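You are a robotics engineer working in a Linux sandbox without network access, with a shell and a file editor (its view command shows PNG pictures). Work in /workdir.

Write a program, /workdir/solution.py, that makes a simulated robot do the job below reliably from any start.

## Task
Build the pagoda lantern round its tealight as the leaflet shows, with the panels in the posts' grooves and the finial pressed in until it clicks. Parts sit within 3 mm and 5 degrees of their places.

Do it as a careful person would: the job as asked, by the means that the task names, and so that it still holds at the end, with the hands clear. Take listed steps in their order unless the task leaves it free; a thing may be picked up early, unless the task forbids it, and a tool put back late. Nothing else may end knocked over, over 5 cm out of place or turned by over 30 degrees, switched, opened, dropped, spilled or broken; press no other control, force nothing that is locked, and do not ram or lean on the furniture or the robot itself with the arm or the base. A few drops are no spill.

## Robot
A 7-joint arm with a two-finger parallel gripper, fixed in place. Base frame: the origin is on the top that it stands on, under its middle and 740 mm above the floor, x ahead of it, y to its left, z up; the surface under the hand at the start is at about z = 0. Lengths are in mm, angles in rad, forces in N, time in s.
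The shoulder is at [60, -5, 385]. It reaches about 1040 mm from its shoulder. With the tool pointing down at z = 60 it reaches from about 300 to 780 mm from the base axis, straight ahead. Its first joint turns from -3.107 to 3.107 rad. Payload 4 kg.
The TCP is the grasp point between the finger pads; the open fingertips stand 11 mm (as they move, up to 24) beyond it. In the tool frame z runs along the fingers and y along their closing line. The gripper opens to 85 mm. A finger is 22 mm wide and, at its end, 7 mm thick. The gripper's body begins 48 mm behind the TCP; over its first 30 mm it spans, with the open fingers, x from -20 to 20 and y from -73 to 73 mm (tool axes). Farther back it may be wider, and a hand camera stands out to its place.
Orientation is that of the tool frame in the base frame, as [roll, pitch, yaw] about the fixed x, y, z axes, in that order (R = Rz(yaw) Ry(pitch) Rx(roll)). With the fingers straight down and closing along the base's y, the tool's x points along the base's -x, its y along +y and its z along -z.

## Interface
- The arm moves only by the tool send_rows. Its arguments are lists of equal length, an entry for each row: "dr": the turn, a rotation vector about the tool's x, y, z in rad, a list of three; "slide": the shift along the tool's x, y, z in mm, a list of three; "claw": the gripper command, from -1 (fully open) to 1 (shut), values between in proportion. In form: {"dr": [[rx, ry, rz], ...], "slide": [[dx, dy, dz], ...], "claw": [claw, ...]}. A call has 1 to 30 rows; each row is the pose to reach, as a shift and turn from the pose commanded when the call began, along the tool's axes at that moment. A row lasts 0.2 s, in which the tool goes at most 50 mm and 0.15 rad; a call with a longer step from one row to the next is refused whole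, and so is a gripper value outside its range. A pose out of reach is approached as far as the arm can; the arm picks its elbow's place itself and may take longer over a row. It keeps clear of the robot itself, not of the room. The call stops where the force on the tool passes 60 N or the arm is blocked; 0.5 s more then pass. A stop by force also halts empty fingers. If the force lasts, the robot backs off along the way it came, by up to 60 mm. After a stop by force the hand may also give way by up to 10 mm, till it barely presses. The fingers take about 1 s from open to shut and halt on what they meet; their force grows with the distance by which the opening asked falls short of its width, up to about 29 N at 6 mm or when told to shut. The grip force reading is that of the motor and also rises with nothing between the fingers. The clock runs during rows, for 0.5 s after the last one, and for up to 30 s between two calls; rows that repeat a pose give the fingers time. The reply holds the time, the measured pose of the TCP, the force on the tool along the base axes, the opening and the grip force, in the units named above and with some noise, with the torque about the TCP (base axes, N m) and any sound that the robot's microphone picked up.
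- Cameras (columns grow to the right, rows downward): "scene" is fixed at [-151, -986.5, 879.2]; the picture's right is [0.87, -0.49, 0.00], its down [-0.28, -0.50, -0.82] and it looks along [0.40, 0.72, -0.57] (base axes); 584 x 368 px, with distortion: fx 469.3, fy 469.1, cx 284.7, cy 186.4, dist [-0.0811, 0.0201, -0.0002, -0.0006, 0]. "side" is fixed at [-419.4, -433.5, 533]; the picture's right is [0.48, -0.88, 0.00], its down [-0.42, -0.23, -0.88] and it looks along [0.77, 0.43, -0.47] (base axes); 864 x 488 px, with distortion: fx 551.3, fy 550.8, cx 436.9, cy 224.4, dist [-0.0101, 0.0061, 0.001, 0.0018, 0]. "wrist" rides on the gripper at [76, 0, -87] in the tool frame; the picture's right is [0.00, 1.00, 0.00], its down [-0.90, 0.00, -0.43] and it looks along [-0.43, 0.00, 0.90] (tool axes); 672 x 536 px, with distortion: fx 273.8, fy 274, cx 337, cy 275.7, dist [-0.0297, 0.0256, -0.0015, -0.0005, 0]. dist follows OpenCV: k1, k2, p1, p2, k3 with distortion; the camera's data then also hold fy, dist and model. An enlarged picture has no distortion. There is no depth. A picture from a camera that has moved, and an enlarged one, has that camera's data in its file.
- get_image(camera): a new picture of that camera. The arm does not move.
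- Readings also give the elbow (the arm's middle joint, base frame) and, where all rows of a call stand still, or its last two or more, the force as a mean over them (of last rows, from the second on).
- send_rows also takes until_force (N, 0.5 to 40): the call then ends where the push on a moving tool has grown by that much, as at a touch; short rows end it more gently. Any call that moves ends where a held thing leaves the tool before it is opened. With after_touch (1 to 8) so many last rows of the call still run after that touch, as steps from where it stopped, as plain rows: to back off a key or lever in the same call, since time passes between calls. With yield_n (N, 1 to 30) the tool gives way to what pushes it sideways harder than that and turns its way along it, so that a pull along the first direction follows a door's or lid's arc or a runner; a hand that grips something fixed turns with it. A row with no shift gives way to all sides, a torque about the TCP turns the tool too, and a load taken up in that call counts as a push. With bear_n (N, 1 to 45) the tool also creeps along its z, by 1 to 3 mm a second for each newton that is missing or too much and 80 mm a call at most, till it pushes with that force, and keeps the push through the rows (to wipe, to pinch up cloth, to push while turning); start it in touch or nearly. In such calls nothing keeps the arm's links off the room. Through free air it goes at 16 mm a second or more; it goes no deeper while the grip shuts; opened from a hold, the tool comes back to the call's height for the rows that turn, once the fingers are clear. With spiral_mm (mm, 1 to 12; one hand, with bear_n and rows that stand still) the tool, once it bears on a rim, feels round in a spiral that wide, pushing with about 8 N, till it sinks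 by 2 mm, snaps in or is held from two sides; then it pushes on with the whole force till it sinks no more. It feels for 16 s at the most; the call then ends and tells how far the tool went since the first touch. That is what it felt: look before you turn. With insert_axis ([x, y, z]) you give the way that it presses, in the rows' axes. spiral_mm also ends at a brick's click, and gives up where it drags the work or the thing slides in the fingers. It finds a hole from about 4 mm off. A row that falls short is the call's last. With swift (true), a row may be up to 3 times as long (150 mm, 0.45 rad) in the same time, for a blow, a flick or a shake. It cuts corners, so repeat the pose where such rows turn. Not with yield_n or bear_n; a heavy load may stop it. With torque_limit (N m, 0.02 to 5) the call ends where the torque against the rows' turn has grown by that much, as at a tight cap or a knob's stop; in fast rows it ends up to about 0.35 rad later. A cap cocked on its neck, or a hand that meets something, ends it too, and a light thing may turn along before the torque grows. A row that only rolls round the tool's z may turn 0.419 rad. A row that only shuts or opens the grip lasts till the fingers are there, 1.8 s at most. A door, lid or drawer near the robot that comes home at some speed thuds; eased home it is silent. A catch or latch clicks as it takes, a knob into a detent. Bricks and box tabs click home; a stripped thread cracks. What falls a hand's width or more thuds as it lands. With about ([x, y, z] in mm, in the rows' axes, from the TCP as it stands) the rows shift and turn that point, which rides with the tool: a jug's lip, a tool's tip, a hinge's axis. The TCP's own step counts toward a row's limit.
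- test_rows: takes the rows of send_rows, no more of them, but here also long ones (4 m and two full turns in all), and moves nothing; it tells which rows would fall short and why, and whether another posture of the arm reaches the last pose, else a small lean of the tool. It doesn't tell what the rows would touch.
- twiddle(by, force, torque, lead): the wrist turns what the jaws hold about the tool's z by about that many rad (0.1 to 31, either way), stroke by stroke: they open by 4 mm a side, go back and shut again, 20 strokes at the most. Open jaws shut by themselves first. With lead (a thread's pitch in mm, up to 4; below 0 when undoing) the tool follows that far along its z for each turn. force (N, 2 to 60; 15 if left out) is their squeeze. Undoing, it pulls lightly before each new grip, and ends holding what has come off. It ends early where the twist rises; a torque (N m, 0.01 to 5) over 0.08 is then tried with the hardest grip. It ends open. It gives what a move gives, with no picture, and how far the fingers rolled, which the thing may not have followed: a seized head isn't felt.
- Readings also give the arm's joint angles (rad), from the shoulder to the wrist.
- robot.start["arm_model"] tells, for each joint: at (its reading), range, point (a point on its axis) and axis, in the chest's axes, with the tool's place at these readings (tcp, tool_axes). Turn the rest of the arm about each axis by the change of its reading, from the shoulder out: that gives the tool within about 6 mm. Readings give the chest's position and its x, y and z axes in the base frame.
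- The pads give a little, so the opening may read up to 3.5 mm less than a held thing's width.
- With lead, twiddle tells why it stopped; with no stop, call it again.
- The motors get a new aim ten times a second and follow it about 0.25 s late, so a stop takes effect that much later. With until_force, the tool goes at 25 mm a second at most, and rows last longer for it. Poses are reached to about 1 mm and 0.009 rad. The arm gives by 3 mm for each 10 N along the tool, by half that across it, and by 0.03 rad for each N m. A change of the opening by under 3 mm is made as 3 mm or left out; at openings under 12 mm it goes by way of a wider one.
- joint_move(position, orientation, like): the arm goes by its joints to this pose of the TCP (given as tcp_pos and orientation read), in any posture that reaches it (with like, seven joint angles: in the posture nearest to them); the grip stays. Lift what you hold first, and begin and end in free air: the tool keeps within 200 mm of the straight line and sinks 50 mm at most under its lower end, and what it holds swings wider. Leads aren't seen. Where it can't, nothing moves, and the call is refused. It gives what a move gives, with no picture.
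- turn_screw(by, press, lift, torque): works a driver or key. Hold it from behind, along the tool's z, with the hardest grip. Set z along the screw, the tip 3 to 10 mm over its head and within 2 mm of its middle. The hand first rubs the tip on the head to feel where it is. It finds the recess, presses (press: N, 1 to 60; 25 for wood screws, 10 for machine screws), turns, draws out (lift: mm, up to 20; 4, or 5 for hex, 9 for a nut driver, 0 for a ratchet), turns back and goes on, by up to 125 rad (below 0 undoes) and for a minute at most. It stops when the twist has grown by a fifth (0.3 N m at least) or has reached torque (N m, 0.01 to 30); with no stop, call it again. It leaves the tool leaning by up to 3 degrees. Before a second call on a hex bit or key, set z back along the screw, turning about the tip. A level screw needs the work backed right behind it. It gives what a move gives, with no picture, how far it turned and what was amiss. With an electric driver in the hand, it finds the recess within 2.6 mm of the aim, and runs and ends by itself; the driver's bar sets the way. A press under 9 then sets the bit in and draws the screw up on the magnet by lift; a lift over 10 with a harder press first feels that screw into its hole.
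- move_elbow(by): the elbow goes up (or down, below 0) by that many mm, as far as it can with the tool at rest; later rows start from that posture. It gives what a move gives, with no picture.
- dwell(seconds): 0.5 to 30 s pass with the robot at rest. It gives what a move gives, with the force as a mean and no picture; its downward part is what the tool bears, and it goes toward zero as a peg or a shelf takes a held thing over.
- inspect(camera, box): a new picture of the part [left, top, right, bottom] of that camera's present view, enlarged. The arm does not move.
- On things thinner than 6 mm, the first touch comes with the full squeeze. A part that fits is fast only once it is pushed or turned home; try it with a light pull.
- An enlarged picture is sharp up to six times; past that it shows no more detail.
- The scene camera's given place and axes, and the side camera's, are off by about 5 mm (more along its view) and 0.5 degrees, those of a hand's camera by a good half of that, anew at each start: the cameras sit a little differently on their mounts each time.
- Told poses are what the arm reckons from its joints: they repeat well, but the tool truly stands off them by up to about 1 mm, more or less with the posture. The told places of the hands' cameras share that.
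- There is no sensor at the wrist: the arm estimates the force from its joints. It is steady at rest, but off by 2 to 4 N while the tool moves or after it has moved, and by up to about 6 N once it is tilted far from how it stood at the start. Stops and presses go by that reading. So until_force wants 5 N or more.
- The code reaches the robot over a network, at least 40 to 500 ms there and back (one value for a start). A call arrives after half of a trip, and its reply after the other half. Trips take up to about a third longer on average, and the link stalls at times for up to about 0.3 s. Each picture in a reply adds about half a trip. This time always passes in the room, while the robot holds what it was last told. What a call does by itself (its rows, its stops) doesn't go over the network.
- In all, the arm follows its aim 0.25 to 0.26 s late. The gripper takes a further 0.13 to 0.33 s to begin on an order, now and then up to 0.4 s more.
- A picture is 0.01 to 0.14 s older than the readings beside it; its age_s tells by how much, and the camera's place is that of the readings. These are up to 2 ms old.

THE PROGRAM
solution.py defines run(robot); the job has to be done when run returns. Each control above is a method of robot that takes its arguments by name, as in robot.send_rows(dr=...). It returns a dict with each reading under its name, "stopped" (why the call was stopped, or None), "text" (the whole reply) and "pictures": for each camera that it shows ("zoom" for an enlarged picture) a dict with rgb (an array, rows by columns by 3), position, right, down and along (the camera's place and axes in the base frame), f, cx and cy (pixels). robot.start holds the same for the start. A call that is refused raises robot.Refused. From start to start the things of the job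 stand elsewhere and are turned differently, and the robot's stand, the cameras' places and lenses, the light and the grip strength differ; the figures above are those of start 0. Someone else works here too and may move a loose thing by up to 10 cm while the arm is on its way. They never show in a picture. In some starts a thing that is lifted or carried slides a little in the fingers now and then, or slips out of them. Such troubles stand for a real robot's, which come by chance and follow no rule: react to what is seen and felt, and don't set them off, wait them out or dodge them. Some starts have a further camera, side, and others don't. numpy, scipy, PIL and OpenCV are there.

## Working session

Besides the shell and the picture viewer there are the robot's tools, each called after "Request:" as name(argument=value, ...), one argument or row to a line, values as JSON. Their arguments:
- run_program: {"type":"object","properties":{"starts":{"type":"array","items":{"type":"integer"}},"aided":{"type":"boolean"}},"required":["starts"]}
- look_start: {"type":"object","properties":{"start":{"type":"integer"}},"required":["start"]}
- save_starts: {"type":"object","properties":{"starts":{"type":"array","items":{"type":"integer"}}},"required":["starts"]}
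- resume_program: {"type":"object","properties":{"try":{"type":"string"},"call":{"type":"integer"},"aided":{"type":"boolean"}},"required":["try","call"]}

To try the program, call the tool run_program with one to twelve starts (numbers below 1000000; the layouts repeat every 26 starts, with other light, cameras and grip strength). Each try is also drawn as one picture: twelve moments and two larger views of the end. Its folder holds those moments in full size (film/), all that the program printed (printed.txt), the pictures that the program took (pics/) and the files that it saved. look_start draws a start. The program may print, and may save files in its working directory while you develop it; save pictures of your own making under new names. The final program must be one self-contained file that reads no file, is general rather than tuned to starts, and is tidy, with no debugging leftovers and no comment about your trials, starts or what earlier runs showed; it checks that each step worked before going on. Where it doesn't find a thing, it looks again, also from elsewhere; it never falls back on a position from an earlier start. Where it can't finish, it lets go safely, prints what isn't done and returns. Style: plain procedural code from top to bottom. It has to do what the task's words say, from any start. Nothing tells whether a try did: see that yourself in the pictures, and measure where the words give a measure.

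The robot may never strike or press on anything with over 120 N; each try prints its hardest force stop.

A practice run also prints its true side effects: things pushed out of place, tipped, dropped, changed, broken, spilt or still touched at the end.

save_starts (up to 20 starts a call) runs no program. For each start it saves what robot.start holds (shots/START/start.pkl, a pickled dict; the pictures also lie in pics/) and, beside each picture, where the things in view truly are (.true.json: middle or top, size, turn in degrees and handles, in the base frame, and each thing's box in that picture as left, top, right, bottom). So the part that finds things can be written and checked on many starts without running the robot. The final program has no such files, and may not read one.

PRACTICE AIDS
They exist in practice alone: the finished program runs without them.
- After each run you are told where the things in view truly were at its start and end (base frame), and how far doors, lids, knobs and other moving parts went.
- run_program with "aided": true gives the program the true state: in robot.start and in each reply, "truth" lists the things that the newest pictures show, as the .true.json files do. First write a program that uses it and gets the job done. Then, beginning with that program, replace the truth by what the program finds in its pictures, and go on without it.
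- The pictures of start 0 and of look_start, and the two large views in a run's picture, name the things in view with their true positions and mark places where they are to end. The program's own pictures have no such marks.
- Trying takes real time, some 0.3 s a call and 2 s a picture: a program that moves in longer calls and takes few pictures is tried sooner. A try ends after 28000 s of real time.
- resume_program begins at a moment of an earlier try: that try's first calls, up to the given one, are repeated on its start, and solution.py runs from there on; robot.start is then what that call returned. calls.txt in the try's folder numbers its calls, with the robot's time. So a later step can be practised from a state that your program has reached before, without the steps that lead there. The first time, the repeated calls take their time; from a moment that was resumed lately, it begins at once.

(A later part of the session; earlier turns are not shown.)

View /workdir/runs/056_start168/film.png

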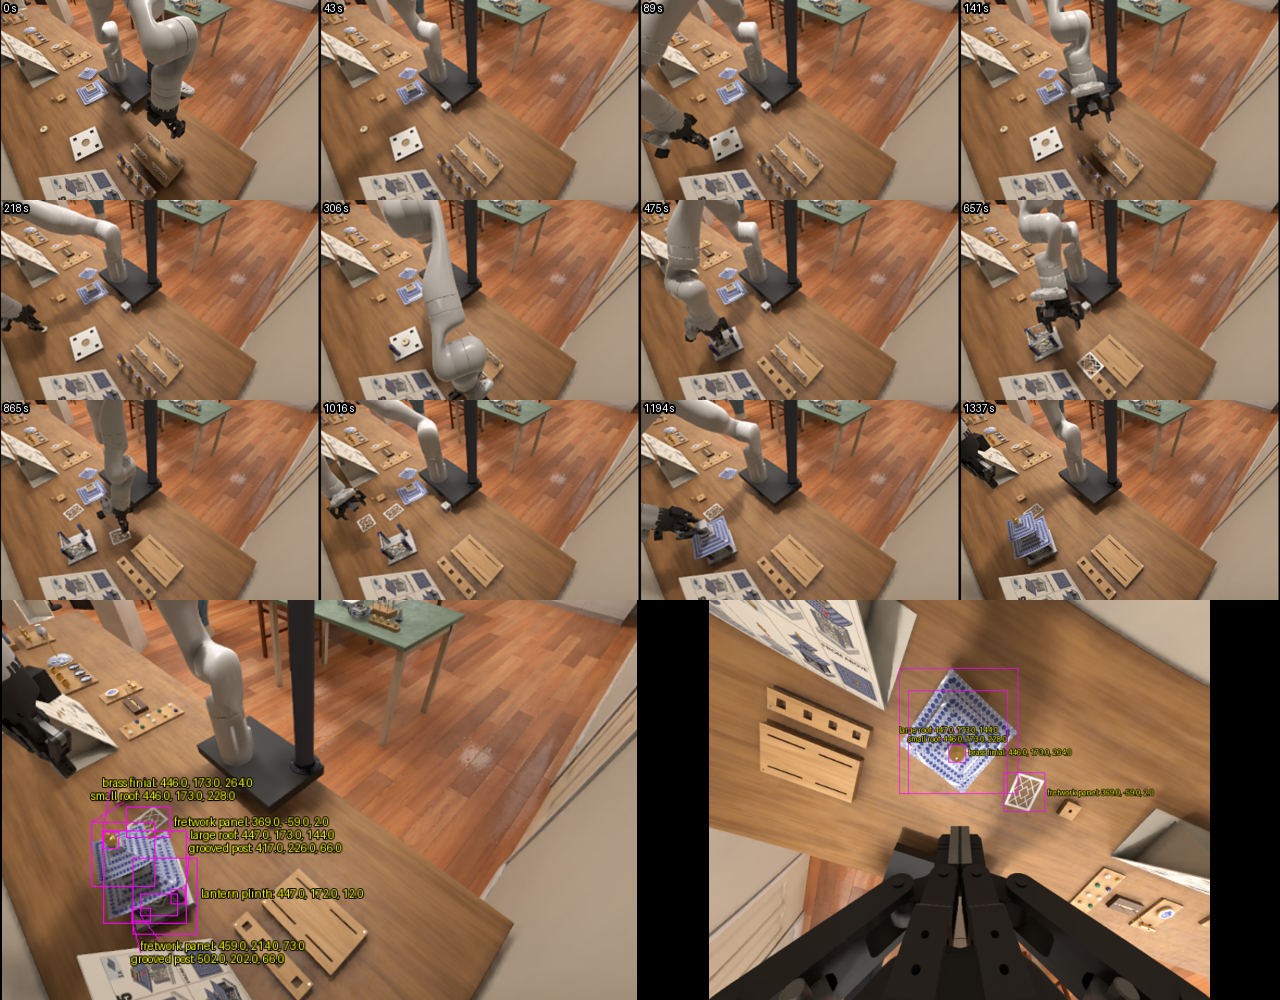

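```bash
cd /workdir; sed 's/  */ /g' runs/056_start168/log.txt | sed -n '128,133p;162,187p' | cut -c1-200; echo ...; sed 's/  */ /g' runs/056_start168/log.txt | sed -n '200,300p' | grep -v -E "fallen|examine" | cut -c1-200 | head -70
```

```text
[243 569 52] plan panel cost 5.94 pick [ 64. 471. 106. 0. 0. 26.] place [ 31. 367. 254. 0. 0. 44.]
[246 576 52] take panel [265.32 422.56 8.05 0.11 0.44 89.67] moved [-1.17 -0.18 0.91] 1.0 true None
[250 584 52] gap 2.7 29.6 [ 0.36 0.28 -0.11]
[252 587 52] REPLY send_rows stopped in row 11: the held thing left the tool; the commanded pose is now the measured one {'heard': 'thud'}
[252 590 52] LOST panel [331.6 260.8 252.1 179.91 -0.53 79.62] true None
[270 633 57] examine panel [220. 75. 135.] -> [205.85 89.12 8.02 -0.05 0.23 128.38] 0.14
[284 663 92] FOUND panel [328.52 368.38 28.08 -89.79 -0.24 -0.71] 89.79 0.79 [329.12 417.37 28.25] true None
[284 663 93] plan panel cost 56.33 pick [ 59. 525. 44. -17. 29. -150.] place [ 33. 357. 238. -41. -37. 132.]
[284 663 93] plan panel cost 54.09 pick [ 58. 511. 44. -21. 34. -149.] place [ 29. 378. 221. 35. 35. -45.]
[284 663 93] plan panel cost 57.84 pick [ 55. 469. 44. 19. -28. 34.] place [ 33. 357. 238. -42. -37. 132.]
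[284 663 93] plan panel cost 56.9 pick [ 56. 484. 44. 18. -29. 33.] place [ 33. 357. 220. -42. -37. 132.]
[291 712 93] take panel [326.96 368.87 29.02 -90.81 0.02 -0.79] moved [-1.56 -0.95 0.48] 0.92 true None
[296 723 93] gap 28.5 28.7 [ 6.99 -20.98 -11.72]
[297 723 93] REPLY send_rows stopped in row 5: the held thing left the tool; the commanded pose is now the measured one {}
[300 733 94] held panel [-0.26 0.38 0.84] [0.14 0.21 0.11] 0.33 [0.33 0.3 0.26 0.26 0.33]
[300 733 94] post top [ 43.48 43.75 123.95] 0.96
[300 733 94] post top [-44.06 -43.59 123.7 ] 0.0
[300 733 94] post top [ 45.04 -43.6 123.15] 0.0
[300 733 94] post top [-44.84 44.41 123.51] 0.95
[302 739 94] lined up [0.45 0.45] [-0.15 -0.03 0.05]
[303 743 94] lowered [-0.24 -0.12 58.88] [-0.15 -0.08 -0.34] False [1.1, -2.6, 3.2]
[303 743 94] MISSED panel 58.88 feeling
[306 748 95] held panel [-0.62 0.07 0.1 ] [ 0. -0.14 0.02] 0.26 [0.24 0.29 0.29 0.24 0.19 0.26 0.2 ]
[306 748 95] post top [ 43.57 43.67 123.88] 0.94
[306 748 95] post top [-44.06 -43.59 123.7 ] 0.0
[306 748 95] post top [ 45.04 -43.6 123.15] 0.0
[306 748 95] post top [-44.65 44.73 123.58] 1.0
[308 754 95] lined up [0.59 0.21] [-0. -0.11 -0.07]
[309 759 95] lowered [-0.61 0.67 58.6 ] [ 0.07 0.08 -0.18] False [1.6, -3.1, 3.2]
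[314 771 95] placed panel [ 0.47 -0.05 -1.92 -0.01 -0.62 0.03] 0.15 true None
[317 780 96] placed panel [ 0.03 -0.57 0.21 1.89 -0.01 -0.61] 0.34 true None
[334 819 100] examine panel [617.5 227.5 75. ] -> [614.32 228.36 8. -0.05 -0. 75.97] 0.0
...
[341 827 122] FOUND panel [ 311.99 240.43 2.43 89.97 -0.13 -109.77] 89.97 0.91 [265.88 257. 2.46] true None
[341 827 123] plan panel cost 53.41 pick [ 57. 320. 18. -27. -6. -76.] place [ 33. 357. 236. -46. -41. 132.]
[341 827 123] plan panel cost 53.38 pick [ 54. 325. 18. -27. -8. -73.] place [ 33. 357. 218. -46. -41. 132.]
[341 827 123] plan panel cost 59.57 pick [ 46. 342. 14. -0. 0. 114.] place [ 32. 359. 239. -66. -61. 132.]
[341 827 123] plan panel cost 58.07 pick [ 49. 335. 14. -0. 0. 112.] place [ 32. 359. 221. -66. -60. 132.]
[352 889 123] take panel [ 312.32 240.24 1.48 89.27 0.08 -109.56] moved [ 0.06 -0.95 -0.38] 0.83 true None
[356 896 123] gap 78.3 34.5 [ 0.32 0.05 -0.48]
[358 898 123] REPLY send_rows None {'out of reach, approached as far as the arm can': 'row 16 (row 16: joint 5, 7 at its end (1 is at the shoulder); short by 4.0 mm and 0.087 rad)'}
[359 905 123] REPLY send_rows None {'out of reach, approached as far as the arm can': 'row 1 (row 1: joint 5, 7 at its end (1 is at the shoulder); short by 5.0 mm and 0.14 rad)'}
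[360 905 123] REPLY send_rows None {'out of reach, approached as far as the arm can': 'row 1 (row 1: joint 5, 7 at its end (1 is at the shoulder); short by 4.0 mm and 0.087 rad)'}
[361 906 123] REPLY send_rows None {'out of reach, approached as far as the arm can': 'row 1 (row 1: joint 5, 7 at its end (1 is at the shoulder); short by 5.0 mm and 0.122 rad)'}
[362 907 123] REPLY send_rows None {'out of reach, approached as far as the arm can': 'row 1 (row 1: joint 5, 7 at its end (1 is at the shoulder); short by 5.0 mm and 0.122 rad)'}
[363 908 123] REPLY send_rows None {'out of reach, approached as far as the arm can': 'row 1 (row 1: joint 5, 7 at its end (1 is at the shoulder); short by 5.0 mm and 0.122 rad)'}
[364 909 123] REPLY send_rows None {'out of reach, approached as far as the arm can': 'row 1 (row 1: joint 5, 7 at its end (1 is at the shoulder); short by 6.0 mm and 0.122 rad)'}
[365 910 123] REPLY send_rows None {'out of reach, approached as far as the arm can': 'row 1 (row 1: joint 5, 7 at its end (1 is at the shoulder); short by 5.0 mm and 0.122 rad)'}
[366 910 123] REPLY send_rows None {'out of reach, approached as far as the arm can': 'row 1 (row 1: joint 5, 7 at its end (1 is at the shoulder); short by 6.0 mm and 0.122 rad)'}
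[367 911 123] REPLY send_rows None {'out of reach, approached as far as the arm can': 'row 1 (row 1: joint 5, 7 at its end (1 is at the shoulder); short by 6.0 mm and 0.122 rad)'}
[368 912 123] REPLY send_rows None {'out of reach, approached as far as the arm can': 'row 1 (row 1: joint 5, 7 at its end (1 is at the shoulder); short by 6.0 mm and 0.14 rad)'}
[369 913 123] REPLY send_rows None {'out of reach, approached as far as the arm can': 'row 1 (row 1: joint 5, 7 at its end (1 is at the shoulder); short by 6.0 mm and 0.122 rad)'}
[370 914 123] REPLY send_rows None {'out of reach, approached as far as the arm can': 'row 1 (row 1: joint 5, 7 at its end (1 is at the shoulder); short by 6.0 mm and 0.14 rad)'}
[371 914 123] REPLY send_rows None {'out of reach, approached as far as the arm can': 'row 1 (row 1: joint 5, 7 at its end (1 is at the shoulder); short by 6.0 mm and 0.122 rad)'}
[372 915 123] REPLY send_rows None {'out of reach, approached as far as the arm can': 'row 1 (row 1: joint 5, 7 at its end (1 is at the shoulder); short by 6.0 mm and 0.14 rad)'}
[373 916 123] REPLY send_rows None {'out of reach, approached as far as the arm can': 'row 1 (row 1: joint 5, 7 at its end (1 is at the shoulder); short by 6.0 mm and 0.122 rad)'}
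[374 917 124] REPLY send_rows None {'out of reach, approached as far as the arm can': 'row 1 (row 1: joint 5, 7 at its end (1 is at the shoulder); short by 6.0 mm and 0.122 rad)'}
[375 918 124] REPLY send_rows None {'out of reach, approached as far as the arm can': 'row 1 (row 1: joint 5, 7 at its end (1 is at the shoulder); short by 6.0 mm and 0.14 rad)'}
[376 918 124] REPLY send_rows None {'out of reach, approached as far as the arm can': 'row 1 (row 1: joint 5, 7 at its end (1 is at the shoulder); short by 6.0 mm and 0.122 rad)'}
[377 919 124] REPLY send_rows None {'out of reach, approached as far as the arm can': 'row 1 (row 1: joint 5, 7 at its end (1 is at the shoulder); short by 6.0 mm and 0.14 rad)'}
[378 920 124] REPLY send_rows None {'out of reach, approached as far as the arm can': 'row 1 (row 1: joint 5, 7 at its end (1 is at the shoulder); short by 6.0 mm and 0.122 rad)'}
[379 921 124] REPLY send_rows None {'out of reach, approached as far as the arm can': 'row 1 (row 1: joint 5, 7 at its end (1 is at the shoulder); short by 7.0 mm and 0.14 rad)'}
[380 922 124] REPLY send_rows None {'out of reach, approached as far as the arm can': 'row 1 (row 1: joint 5, 7 at its end (1 is at the shoulder); short by 6.0 mm and 0.122 rad)'}
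[381 923 124] REPLY send_rows None {'out of reach, approached as far as the arm can': 'row 1 (row 1: joint 5, 7 at its end (1 is at the shoulder); short by 4.0 mm and 0.07 rad)'}
[382 924 124] REPLY send_rows None {'out of reach, approached as far as the arm can': 'row 1 (row 1: joint 5, 7 at its end (1 is at the shoulder); short by 7.0 mm and 0.122 rad)'}
[383 924 124] REPLY send_rows None {'out of reach, approached as far as the arm can': 'row 1 (row 1: joint 5, 7 at its end (1 is at the shoulder); short by 6.0 mm and 0.122 rad)'}
[384 925 124] REPLY send_rows None {'out of reach, approached as far as the arm can': 'row 1 (row 1: joint 5, 7 at its end (1 is at the shoulder); short by 7.0 mm and 0.14 rad)'}
[385 926 124] REPLY send_rows None {'out of reach, approached as far as the arm can': 'row 1 (row 1: joint 5, 7 at its end (1 is at the shoulder); short by 7.0 mm and 0.122 rad)'}
[386 927 124] REPLY send_rows None {'out of reach, approached as far as the arm can': 'row 1 (row 1: joint 5, 7 at its end (1 is at the shoulder); short by 7.0 mm and 0.14 rad)'}
[387 928 124] REPLY send_rows None {'out of reach, approached as far as the arm can': 'row 1 (row 1: joint 5, 7 at its end (1 is at the shoulder); short by 7.0 mm and 0.122 rad)'}
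[388 928 124] REPLY send_rows None {'out of reach, approached as far as the arm can': 'row 1 (row 1: joint 5, 7 at its end (1 is at the shoulder); short by 8.0 mm and 0.14 rad)'}
[389 929 124] REPLY send_rows None {'out of reach, approached as far as the arm can': 'row 1 (row 1: joint 5, 7 at its end (1 is at the shoulder); short by 7.0 mm and 0.122 rad)'}
[390 930 124] REPLY send_rows None {'out of reach, approached as far as the arm can': 'row 1 (row 1: joint 5, 7 at its end (1 is at the shoulder); short by 7.0 mm and 0.122 rad)'}
[391 931 124] REPLY send_rows None {'out of reach, approached as far as the arm can': 'row 1 (row 1: joint 5, 7 at its end (1 is at the shoulder); short by 8.0 mm and 0.14 rad)'}
[392 932 124] REPLY send_rows None {'out of reach, approached as far as the arm can': 'row 1 (row 1: joint 5, 7 at its end (1 is at the shoulder); short by 7.0 mm and 0.122 rad)'}
[393 932 124] REPLY send_rows None {'out of reach, approached as far as the arm can': 'row 1 (row 1: joint 5, 7 at its end (1 is at the shoulder); short by 8.0 mm and 0.14 rad)'}
[394 933 124] REPLY send_rows None {'out of reach, approached as far as the arm can': 'row 1 (row 1: joint 5, 7 at its end (1 is at the shoulder); short by 7.0 mm and 0.122 rad)'}
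[395 934 124] REPLY send_rows None {'out of reach, approached as far as the arm can': 'row 1 (row 1: joint 5, 7 at its end (1 is at the shoulder); short by 8.0 mm and 0.14 rad)'}
[396 935 124] REPLY send_rows None {'out of reach, approached as far as the arm can': 'row 1 (row 1: joint 5, 7 at its end (1 is at the shoulder); short by 8.0 mm and 0.122 rad)'}
[397 936 124] REPLY send_rows None {'out of reach, approached as far as the arm can': 'row 1 (row 1: joint 5, 7 at its end (1 is at the shoulder); short by 8.0 mm and 0.14 rad)'}
[398 937 124] REPLY send_rows None {'out of reach, approached as far as the arm can': 'row 1 (row 1: joint 5, 7 at its end (1 is at the shoulder); short by 8.0 mm and 0.122 rad)'}
[399 938 124] REPLY send_rows None {'out of reach, approached as far as the arm can': 'row 1 (row 1: joint 5, 7 at its end (1 is at the shoulder); short by 8.0 mm and 0.14 rad)'}
[400 938 124] REPLY send_rows None {'out of reach, approached as far as the arm can': 'row 1 (row 1: joint 5, 7 at its end (1 is at the shoulder); short by 8.0 mm and 0.14 rad)'}
[401 939 124] REPLY send_rows None {'out of reach, approached as far as the arm can': 'row 1 (row 1: joint 5, 7 at its end (1 is at the shoulder); short by 8.0 mm and 0.14 rad)'}
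[402 940 124] REPLY send_rows None {'out of reach, approached as far as the arm can': 'row 1 (row 1: joint 5, 7 at its end (1 is at the shoulder); short by 8.0 mm and 0.14 rad)'}
[403 941 124] REPLY send_rows None {'out of reach, approached as far as the arm can': 'row 1 (row 1: joint 5, 7 at its end (1 is at the shoulder); short by 8.0 mm and 0.14 rad)'}
[403 942 124] NO ROUTE to place [ 53. 335. 204. -4. 1. -8.]
[404 942 124] REPLY send_rows None {'out of reach, approached as far as the arm can': 'row 1 (row 1: joint 5, 7 at its end (1 is at the shoulder); short by 1.0 mm and 0.052 rad)'}
[405 942 124] REPLY send_rows None {'out of reach, approached as far as the arm can': 'row 1 (row 1: joint 5, 7 at its end (1 is at the shoulder); short by 3.0 mm and 0.122 rad)'}
[406 943 124] REPLY send_rows None {'out of reach, approached as far as the arm can': 'row 2 (row 2: joint 5, 7 at its end (1 is at the shoulder); short by 25.0 mm and 0.07 rad)'}
[407 944 124] REPLY send_rows None {'out of reach, approached as far as the arm can': 'row 1 (row 1: joint 5, 7 at its end (1 is at the shoulder); short by 37.0 mm and 0.07 rad)'}
[408 945 124] REPLY send_rows None {'out of reach, approached as far as the arm can': 'row 2 (row 2: joint 5, 7 at its end (1 is at the shoulder); short by 25.0 mm and 0.052 rad)'}
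[409 946 124] REPLY send_rows None {'out of reach, approached as far as the arm can': 'row 1 (row 1: joint 5, 7 at its end (1 is at the shoulder); short by 37.0 mm and 0.07 rad)'}
[414 958 125] held panel [-0.14 0.13 -0.8 ] [ 0.06 0.24 -0.24] 0.88 [0.88 0.87 0.56 0.22 0.87]
[415 962 125] set down -0.31
[418 966 125] REPLY send_rows None {'out of reach, approached as far as the arm can': 'row 16 (row 16: joint 5, 7 at its end (1 is at the shoulder); short by 8.0 mm and 0.105 rad)'}
[419 970 125] REPLY send_rows None {'out of reach, approached as far as the arm can': 'row 1 (row 1: joint 5, 7 at its end (1 is at the shoulder); short by 12.0 mm and 0.122 rad)'}
[420 971 125] REPLY send_rows None {'out of reach, approached as far as the arm can': 'row 1 (row 1: joint 5, 7 at its end (1 is at the shoulder); short by 15.0 mm and 0.07 rad)'}
[421 972 125] REPLY send_rows None {'out of reach, approached as far as the arm can': 'row 1 (row 1: joint 5, 7 at its end (1 is at the shoulder); short by 11.0 mm and 0.07 rad)'}
[422 973 125] REPLY send_rows None {'out of reach, approached as far as the arm can': 'row 1 (row 1: joint 5, 7 at its end (1 is at the shoulder); short by 27.0 mm and 0.052 rad)'}
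[424 975 125] REPLY send_rows None {'out of reach, approached as far as the arm can': 'row 1 (row 1: joint 5, 7 at its end (1 is at the shoulder); short by 22.0 mm and 0.087 rad)'}
[425 976 125] REPLY send_rows None {'out of reach, approached as far as the arm can': 'row 1 (row 1: joint 5, 7 at its end (1 is at the shoulder); short by 7.0 mm and 0.087 rad)'}
[426 977 125] REPLY send_rows None {'out of reach, approached as far as the arm can': 'row 1 (row 1: joint 5, 7 at its end (1 is at the shoulder); short by 17.0 mm and 0.07 rad)'}
```

```bash
cd /workdir; sed -n '286,322p' runs/056_start168/joints.txt | cut -c1-150; ls runs/056_start168/pics | sed -n '1,400p' | grep -v json | tr '\n' ' ' | cut -c1-2500; sed -n '288,320p' runs/056_start168/calls.txt | cut -c1-160
```

```text
386 send_rows [270. 259. 203.] [ 1.13  0.39  0.24  2.17  3.08 -0.59  3.04] 78.3 34.6
387 send_rows [270. 259. 203.] [ 1.13  0.39  0.24  2.17  3.08 -0.59  3.04] 78.3 34.7
388 send_rows [269. 260. 203.] [ 1.13  0.39  0.24  2.17  3.08 -0.59  3.04] 78.3 34.6
389 send_rows [268. 260. 202.] [ 1.13  0.39  0.24  2.17  3.08 -0.59  3.04] 78.3 35.1
390 send_rows [268. 260. 202.] [ 1.13  0.39  0.24  2.17  3.08 -0.59  3.04] 78.3 34.7
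391 send_rows [268. 261. 202.] [ 1.16  0.39  0.26  2.17  3.08 -0.59  3.04] 78.3 35.1
392 send_rows [267. 262. 204.] [ 1.17  0.39  0.26  2.17  3.08 -0.59  3.04] 78.3 34.4
393 send_rows [267. 262. 203.] [ 1.17  0.39  0.26  2.17  3.08 -0.59  3.04] 78.3 34.2
394 send_rows [266. 263. 203.] [ 1.17  0.39  0.26  2.17  3.08 -0.59  3.03] 78.3 34.8
395 send_rows [265. 264. 203.] [ 1.17  0.39  0.26  2.17  3.08 -0.59  3.04] 78.3 34.4
396 send_rows [265. 263. 203.] [ 1.17  0.39  0.26  2.17  3.08 -0.59  3.04] 78.3 34.1
397 send_rows [265. 264. 203.] [ 1.17  0.4   0.26  2.16  3.08 -0.6   3.04] 78.3 34.8
398 send_rows [265. 264. 203.] [ 1.17  0.4   0.26  2.16  3.08 -0.6   3.04] 78.3 34.8
399 send_rows [264. 265. 203.] [ 1.17  0.4   0.26  2.16  3.08 -0.6   3.04] 78.3 34.7
400 send_rows [263. 266. 203.] [ 1.18  0.4   0.26  2.16  3.08 -0.6   3.04] 78.3 34.6
401 send_rows [263. 266. 203.] [ 1.18  0.4   0.26  2.16  3.08 -0.6   3.04] 78.3 34.5
402 send_rows [262. 266. 203.] [ 1.17  0.4   0.26  2.15  3.08 -0.62  3.04] 78.3 34.6
403 send_rows [262. 267. 204.] [ 1.18  0.4   0.26  2.15  3.08 -0.62  3.04] 78.3 34.7
404 send_rows [261. 268. 203.] [ 1.17  0.4   0.25  2.15  3.07 -0.62  3.05] 78.3 35.0
405 send_rows [260. 269. 203.] [ 1.17  0.4   0.25  2.15  3.07 -0.62  3.05] 78.3 34.3
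406 send_rows [260. 269. 203.] [ 1.15  0.4   0.23  2.16  3.05 -0.6   3.07] 78.3 34.7
407 send_rows [260. 269. 203.] [ 1.15  0.4   0.24  2.16  3.05 -0.6   3.07] 78.3 34.8
408 send_rows [260. 269. 202.] [ 1.1   0.39  0.19  2.16  3.05 -0.6   3.07] 78.3 35.4
409 send_rows [260. 270. 202.] [ 1.1   0.4   0.19  2.16  3.05 -0.6   3.07] 78.3 35.0
410 send_rows [298. 255. 202.] [ 0.99  0.42  0.22  2.13  3.   -0.61  3.01] 78.3 34.8
411 send_rows [520. -86.  47.] [ 0.65  1.18  0.84  1.81  2.54 -0.51  1.92] 78.3 34.6
412 move_elbow [520. -86.  47.] [ 0.55  1.1   0.65  1.81  2.93 -0.44  1.58] 78.3 34.1
413 move_elbow [520. -86.  47.] [ 0.52  1.08  0.6   1.81  3.04 -0.43  1.48] 78.3 34.5
415 send_rows [520. -86.  18.] [ 0.6   1.2   0.74  1.79  2.64 -0.44  1.82] 78.3 34.7
416 send_rows [520. -86.  18.] [ 0.6   1.2   0.74  1.79  2.64 -0.44  1.82] 85.2 0.0
417 send_rows [520. -69.  50.] [ 0.66  1.15  0.79  1.8   2.66 -0.51  1.8 ] 85.2 0.1
418 send_rows [559. -38. 273.] [ 0.01  0.57  0.14  1.52  3.06 -1.05  3.06] 85.2 0.1
419 send_rows [559. -38. 273.] [ 0.01  0.57  0.14  1.52  3.06 -1.05  3.06] 85.2 0.2
420 send_rows [559. -38. 273.] [ 0.01  0.57  0.14  1.52  3.06 -1.05  3.06] 85.2 0.2
421 send_rows [559. -37. 273.] [ 0.02  0.57  0.14  1.52  3.06 -1.05  3.06] 85.2 0.1
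422 send_rows [559. -37. 274.] [ 0.02  0.57  0.14  1.52  3.06 -1.06  3.06] 85.2 0.0
423 send_rows [550. -12. 270.] [ 0.06  0.53  0.13  1.61  3.07 -0.97  3.05] 85.2 0.0
000_scene.png 000_side.png 000_wrist.png 003_wrist.png 006_wrist.png 010_wrist.png 016_wrist.png 019_wrist.png 022_wrist.png 024_wrist.png 027_wrist.png 030_wrist.png 034_wrist.png 038_wrist.png 039_zoom.png 044_zoom.png 047_zoom.png 049_zoom.png 054_zoom.png 058_zoom.png 062_zoom.png 066_wrist.png 067_zoom.png 071_wrist.png 072_zoom.png 076_wrist.png 077_zoom.png 080_wrist.png 081_zoom.png 082_zoom.png 083_zoom.png 084_zoom.png 085_zoom.png 086_zoom.png 090_wrist.png 091_zoom.png 092_zoom.png 096_wrist.png 097_zoom.png 102_wrist.png 103_zoom.png 108_wrist.png 109_zoom.png 112_wrist.png 113_zoom.png 117_wrist.png 123_zoom.png 132_zoom.png 139_zoom.png 142_zoom.png 152_zoom.png 159_zoom.png 163_zoom.png 172_zoom.png 179_zoom.png 186_zoom.png 191_zoom.png 200_zoom.png 207_zoom.png 210_zoom.png 220_zoom.png 227_zoom.png 230_zoom.png 238_zoom.png 247_zoom.png 250_zoom.png 258_zoom.png 265_zoom.png 269_zoom.png 276_zoom.png 284_zoom.png 287_zoom.png 298_wrist.png 300_wrist.png 303_wrist.png 309_wrist.png 312_wrist.png 313_zoom.png 315_wrist.png 316_zoom.png 320_wrist.png 321_zoom.png 324_wrist.png 325_zoom.png 327_wrist.png 328_zoom.png 336_zoom.png 346_wrist.png 352_wrist.png 361_zoom.png 364_zoom.png 368_wrist.png 370_wrist.png 373_wrist.png 378_wrist.png 381_wrist.png 382_zoom.png 385_wrist.png 386_zoom.png 387_zoom.png 388_zoom.png 389_zoom.png 401_zoom.png 464_zoom.png 489_wrist.png 490_zoom.png 491_zoom.png 495_wrist.png 499_wrist.png 502_wrist.png 506_wrist.png 510_wrist.png 511_zoom.png 512_zoom.png 513_zoom.png 515_wrist.png 516_zoom.png 518_wrist.png 519_zoom.png 526_zoom.png 534_zoom.png 540_zoom.png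 544_zoom.png 553_zoom.png 559_zoom.png 563_zoom.png 570_zoom.png 577_zoom.png 582_zoom.png 590_zoom.png 596_zoom.png 599_wrist.png 603_wrist.png 604_zoom.png 608_zoom.png 617_zoom.png 623_zoom.png 627_zoom.png 
288 705.9 s send_rows
289 708.7 s joint_move
290 712.5 s send_rows
291 712.6 s inspect
292 714.4 s send_rows
293 716.8 s send_rows
294 720.4 s send_rows
295 721.8 s send_rows
296 723.2 s send_rows
297 725.1 s send_rows
298 731.8 s send_rows
299 732.8 s send_rows
300 732.9 s get_image
301 735.8 s send_rows
302 738.6 s send_rows
303 743.4 s send_rows
304 746.8 s send_rows
305 748.5 s send_rows
306 748.6 s get_image
307 751.4 s send_rows
308 754.4 s send_rows
309 759.2 s send_rows
310 765.5 s send_rows
311 766.9 s send_rows
312 768.3 s send_rows
313 770.7 s send_rows
314 770.8 s inspect
315 777.6 s send_rows
316 780.4 s move_elbow
317 780.5 s inspect
318 782.4 s send_rows
319 783.9 s send_rows
320 787.3 s send_rows
```

```bash
cd /workdir; awk '$1>=250 && $1<=360' runs/056_start168/joints.txt | sed 's/  */ /g' | cut -c1-120; python3 - <<'P'
import cv2,numpy as np
names=['336_zoom','346_wrist','352_wrist','361_zoom','364_zoom','368_wrist']
ims=[cv2.resize(cv2.imread(f'runs/056_start168/pics/{n}.png'),(600,480)) for n in names]
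cv2.imwrite('out/a.png',np.vstack([np.hstack(ims[:3]),np.hstack(ims[3:])]))
P
```

```text
250 send_rows [266. 424. 107.] [ 0.99 0.81 -0.2 1.75 0.26 0.62 0.22] 2.7 29.6
251 send_rows [265. 423. 137.] [ 0.98 0.76 -0.22 1.74 0.25 0.68 0.23] 2.7 29.5
252 send_rows [332. 261. 252.] [ 0.58 0.37 -0.23 1.97 0.11 0.8 0.52] 0.0 28.1
253 send_rows [332. 260. 252.] [ 0.58 0.37 -0.23 1.97 0.11 0.8 0.52] 85.2 0.0
254 send_rows [339. 268. 238.] [ 0.61 0.42 -0.2 1.94 0.11 0.79 0.42] 85.2 0.0
255 send_rows [377. 306. 168.] [ 0.74 0.67 -0.03 1.76 0.03 0.79 -0.02] 85.2 0.1
257 send_rows [272. 284. 168.] [ 0.64 0.56 -0.49 2.14 0.65 0.58 1.15] 85.2 0.1
259 send_rows [345. 203. 169.] [-0.55 0.89 -0.94 2.23 0.21 0.34 1.44] 85.2 0.1
260 move_elbow [345. 204. 170.] [-0.09 0.64 -0.24 2.25 -0.97 0.57 2.61] 85.2 0.0
262 send_rows [350. 203. 169.] [ 1.23 0.64 0.88 2.16 -0.79 0.71 0.14] 85.2 0.1
263 move_elbow [350. 203. 169.] [ 0.96 0.53 0.48 2.15 -0.47 0.56 -0.2 ] 85.2 0.0
264 send_rows [353. 202. 168.] [ 1.05 0.58 0.72 2.17 -0.8 0.67 -0.98] 85.2 0.1
265 move_elbow [353. 201. 168.] [ 0.83 0.52 0.42 2.17 -0.57 0.56 -1.22] 85.2 0.1
267 send_rows [270. 80. 249.] [-0.22 0.23 -0.24 2.3 -0.3 0.85 1.56] 85.2 0.0
268 send_rows [236. 51. 274.] [-0.51 0.16 -0.31 2.32 -0.3 1.01 2.57] 85.2 0.1
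271 send_rows [290. 347. 274.] [ 0.85 0.21 -0.15 2.24 0.15 0.26 -0.14] 85.2 0.1
274 send_rows [175. 182. 274.] [-0.17 0.31 -0.87 2.23 -0.14 0.96 2.27] 85.2 0.0
275 move_elbow [175. 182. 274.] [-0.04 0.27 -0.7 2.24 -0.2 0.97 2.35] 85.2 0.1
276 move_elbow [175. 182. 274.] [ 0.35 0.21 -0.22 2.25 -0.32 1.01 2.52] 85.2 0.0
279 send_rows [336. 338. 274.] [ 1.01 0.24 0.16 2.19 -0.18 0.28 0.19] 85.2 0.0
282 send_rows [252. 16. 275.] [-0.19 0.16 0.25 2.31 -0.38 1.05 2.66] 85.2 0.1
285 send_rows [252. 16. 275.] [-0.19 0.16 0.25 2.31 -0.38 1.05 2.66] 85.2 0.2
286 send_rows [370. 26. 275.] [ 0.19 0.19 0.13 2.13 -0.03 0.83 1.93] 85.2 0.0
287 send_rows [340. 272. 191.] [ 1.2 0.56 0.61 2.01 -0.48 0.72 -0.92] 85.2 0.1
288 send_rows [299. 333. 170.] [ 1.46 0.68 0.75 1.97 -0.67 0.76 -1.6 ] 85.2 0.0
289 joint_move [299. 333. 170.] [ 0.94 0.58 -0. 1.95 0.01 0.62 -2.24] 85.2 0.2
290 send_rows [329. 444. 56.] [ 1.23 1.45 0.26 0.61 0.02 1.74 -2.71] 85.2 0.1
292 send_rows [328. 445. 55.] [ 1.24 1.47 0.26 0.56 0.02 1.78 -2.71] 85.2 0.0
293 send_rows [328. 435. 44.] [ 1.24 1.46 0.26 0.63 0.02 1.72 -2.71] 85.2 0.2
294 send_rows [348. 437. 56.] [ 1.22 1.45 0.28 0.6 0.04 1.73 -2.7 ] 30.3 28.0
295 send_rows [349. 437. 57.] [ 1.22 1.45 0.28 0.61 0.04 1.73 -2.7 ] 28.8 29.7
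296 send_rows [349. 437. 57.] [ 1.23 1.45 0.28 0.61 0.04 1.73 -2.7 ] 28.5 28.7
297 send_rows [343. 436. 74.] [ 1.24 1.41 0.28 0.64 0.04 1.74 -2.69] 8.1 34.5
298 send_rows [352. 196. 222.] [ 0.04 0.92 -0.36 1.51 -0.2 1.48 -0.55] 3.3 29.8
299 send_rows [352. 196. 222.] [ 0.04 0.93 -0.36 1.5 -0.2 1.5 -0.55] 3.3 29.6
301 send_rows [399. 177. 222.] [ 0.02 0.99 -0.33 1.32 -0.17 1.62 -0.53] 3.3 29.5
302 send_rows [400. 177. 198.] [ 0.02 1.03 -0.34 1.33 -0.15 1.57 -0.52] 3.3 29.2
303 send_rows [400. 177. 152.] [ 0.03 1.12 -0.32 1.32 -0.14 1.51 -0.5 ] 3.3 29.9
304 send_rows [400. 177. 182.] [ 0.02 1.06 -0.33 1.33 -0.15 1.55 -0.51] 3.3 29.4
305 send_rows [352. 196. 182.] [ 0.04 1. -0.35 1.51 -0.18 1.42 -0.52] 3.3 29.9
307 send_rows [401. 181. 182.] [ 0.03 1.06 -0.32 1.32 -0.16 1.55 -0.52] 3.3 29.5
308 send_rows [401. 182. 156.] [ 0.04 1.11 -0.31 1.32 -0.16 1.51 -0.5 ] 3.3 29.8
309 send_rows [400. 182. 110.] [ 0.04 1.2 -0.31 1.29 -0.13 1.46 -0.48] 3.3 29.9
310 send_rows [398. 183. 111.] [ 0.04 1.19 -0.31 1.3 -0.13 1.46 -0.49] 54.9 0.1
311 send_rows [398. 183. 111.] [ 0.04 1.19 -0.31 1.3 -0.13 1.46 -0.49] 57.6 0.1
312 send_rows [398. 183. 111.] [ 0.04 1.19 -0.31 1.3 -0.13 1.46 -0.49] 60.9 0.2
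313 send_rows [427. 175. 131.] [ 0.04 1.2 -0.31 1.18 -0.13 1.58 -0.49] 67.5 0.1
315 send_rows [369. 161. 221.] [-0.63 0.58 -1. 2.28 0.25 0.35 0.94] 85.2 0.0
316 move_elbow [370. 161. 221.] [-0.24 0.39 -0.44 2.3 -0.64 0.42 1.84] 85.2 0.1
318 send_rows [370. 161. 221.] [-0.24 0.39 -0.44 2.3 -0.64 0.42 1.83] 85.2 0.1
319 send_rows [375. 166. 217.] [-0.12 0.39 -0.36 2.27 -0.59 0.43 1.67] 85.2 0.0
320 send_rows [428. 222. 168.] [ 0.77 0.67 0.34 1.8 -0.28 0.81 0.26] 85.2 0.0
322 send_rows [320. 225. 168.] [ 0.68 0.49 -0.14 2.19 0.33 0.47 1.46] 85.2 0.0
324 send_rows [374. 130. 170.] [-0.7 0.8 -0.78 2.26 -0.27 0.34 1.93] 85.2 0.1
325 move_elbow [374. 130. 170.] [-0.4 0.65 -0.33 2.27 -0.92 0.52 2.58] 85.2 0.0
327 send_rows [378. 128. 169.] [ 0.39 0.51 0.35 2.25 -0.9 0.59 0.39] 85.2 0.2
328 send_rows [381. 127. 168.] [ 0.86 0.58 0.77 2.21 -0.83 0.66 -0.93] 85.2 0.1
329 move_elbow [381. 126. 168.] [ 0.68 0.52 0.52 2.2 -0.66 0.56 -1.11] 85.2 0.0
330 move_elbow [381. 126. 168.] [ 0.55 0.5 0.33 2.2 -0.5 0.51 -1.27] 85.2 0.3
332 send_rows [591. 218. 274.] [ 0.35 0.5 -0.06 1.76 0.07 0.45 -0.07] 85.2 0.1
335 send_rows [263. -36. 274.] [-1.28 0.27 -0.75 2.25 -0.19 0.98 2.36] 85.2 0.1
336 move_elbow [263. -36. 274.] [-0.99 0.21 -0.4 2.26 -0.29 1. 2.49] 85.2 0.0
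342 send_rows [263. -36. 274.] [-0.99 0.21 -0.4 2.26 -0.29 1. 2.49] 85.2 0.1
343 send_rows [366. -54. 274.] [-0.41 0.21 -0.27 2.12 0.08 0.82 1.8 ] 85.2 0.0
344 send_rows [247. 264. 109.] [ 1.39 0.66 0.35 2.31 -0.12 0.18 -1.34] 85.2 0.0
345 send_rows [247. 264. 109.] [ 1.39 0.66 0.35 2.31 -0.12 0.18 -1.34] 85.2 0.1
346 joint_move [248. 264. 108.] [ 1.16 0.65 0.04 2.3 0.75 0.25 -2.21] 85.2 0.1
347 send_rows [247. 264. 82.] [ 1.46 0.77 0.31 2.32 0.81 0.1 -2.39] 85.2 0.0
348 move_elbow [247. 264. 82.] [ 1.32 0.75 0.12 2.32 1.25 0.22 -2.83] 85.2 0.0
349 send_rows [247. 264. 55.] [ 1.6 0.9 0.38 2.31 1.37 0.1 -3.07] 85.2 0.0
350 joint_move [247. 264. 55.] [ 1.31 0.87 -0.02 2.3 1.56 0.4 3.05] 85.2 0.2
351 send_rows [247. 264. 29.] [ 1.4 1. -0.02 2.26 1.58 0.5 2.92] 85.2 0.0
353 send_rows [247. 264. 29.] [ 1.38 0.99 -0.02 2.26 1.61 0.48 2.91] 85.2 0.0
354 send_rows [253. 261. 17.] [ 1.37 1.03 -0.01 2.26 1.71 0.49 2.82] 85.2 0.0
355 send_rows [253. 261. 18.] [ 1.37 1.02 -0.01 2.26 1.7 0.49 2.82] 78.3 34.6
356 send_rows [253. 261. 18.] [ 1.37 1.02 -0.01 2.26 1.7 0.49 2.82] 78.3 34.5
357 send_rows [253. 262. 33.] [ 1.37 0.98 -0.01 2.27 1.64 0.48 2.9 ] 78.3 34.7
358 send_rows [282. 246. 202.] [ 0.93 0.39 0.12 2.18 3.06 -0.59 3.06] 78.3 34.8
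359 send_rows [281. 246. 202.] [ 0.94 0.39 0.13 2.18 3.06 -0.59 3.06] 78.3 34.6
360 send_rows [280. 247. 202.] [ 0.94 0.39 0.13 2.18 3.06 -0.59 3.06] 78.3 35.0
```

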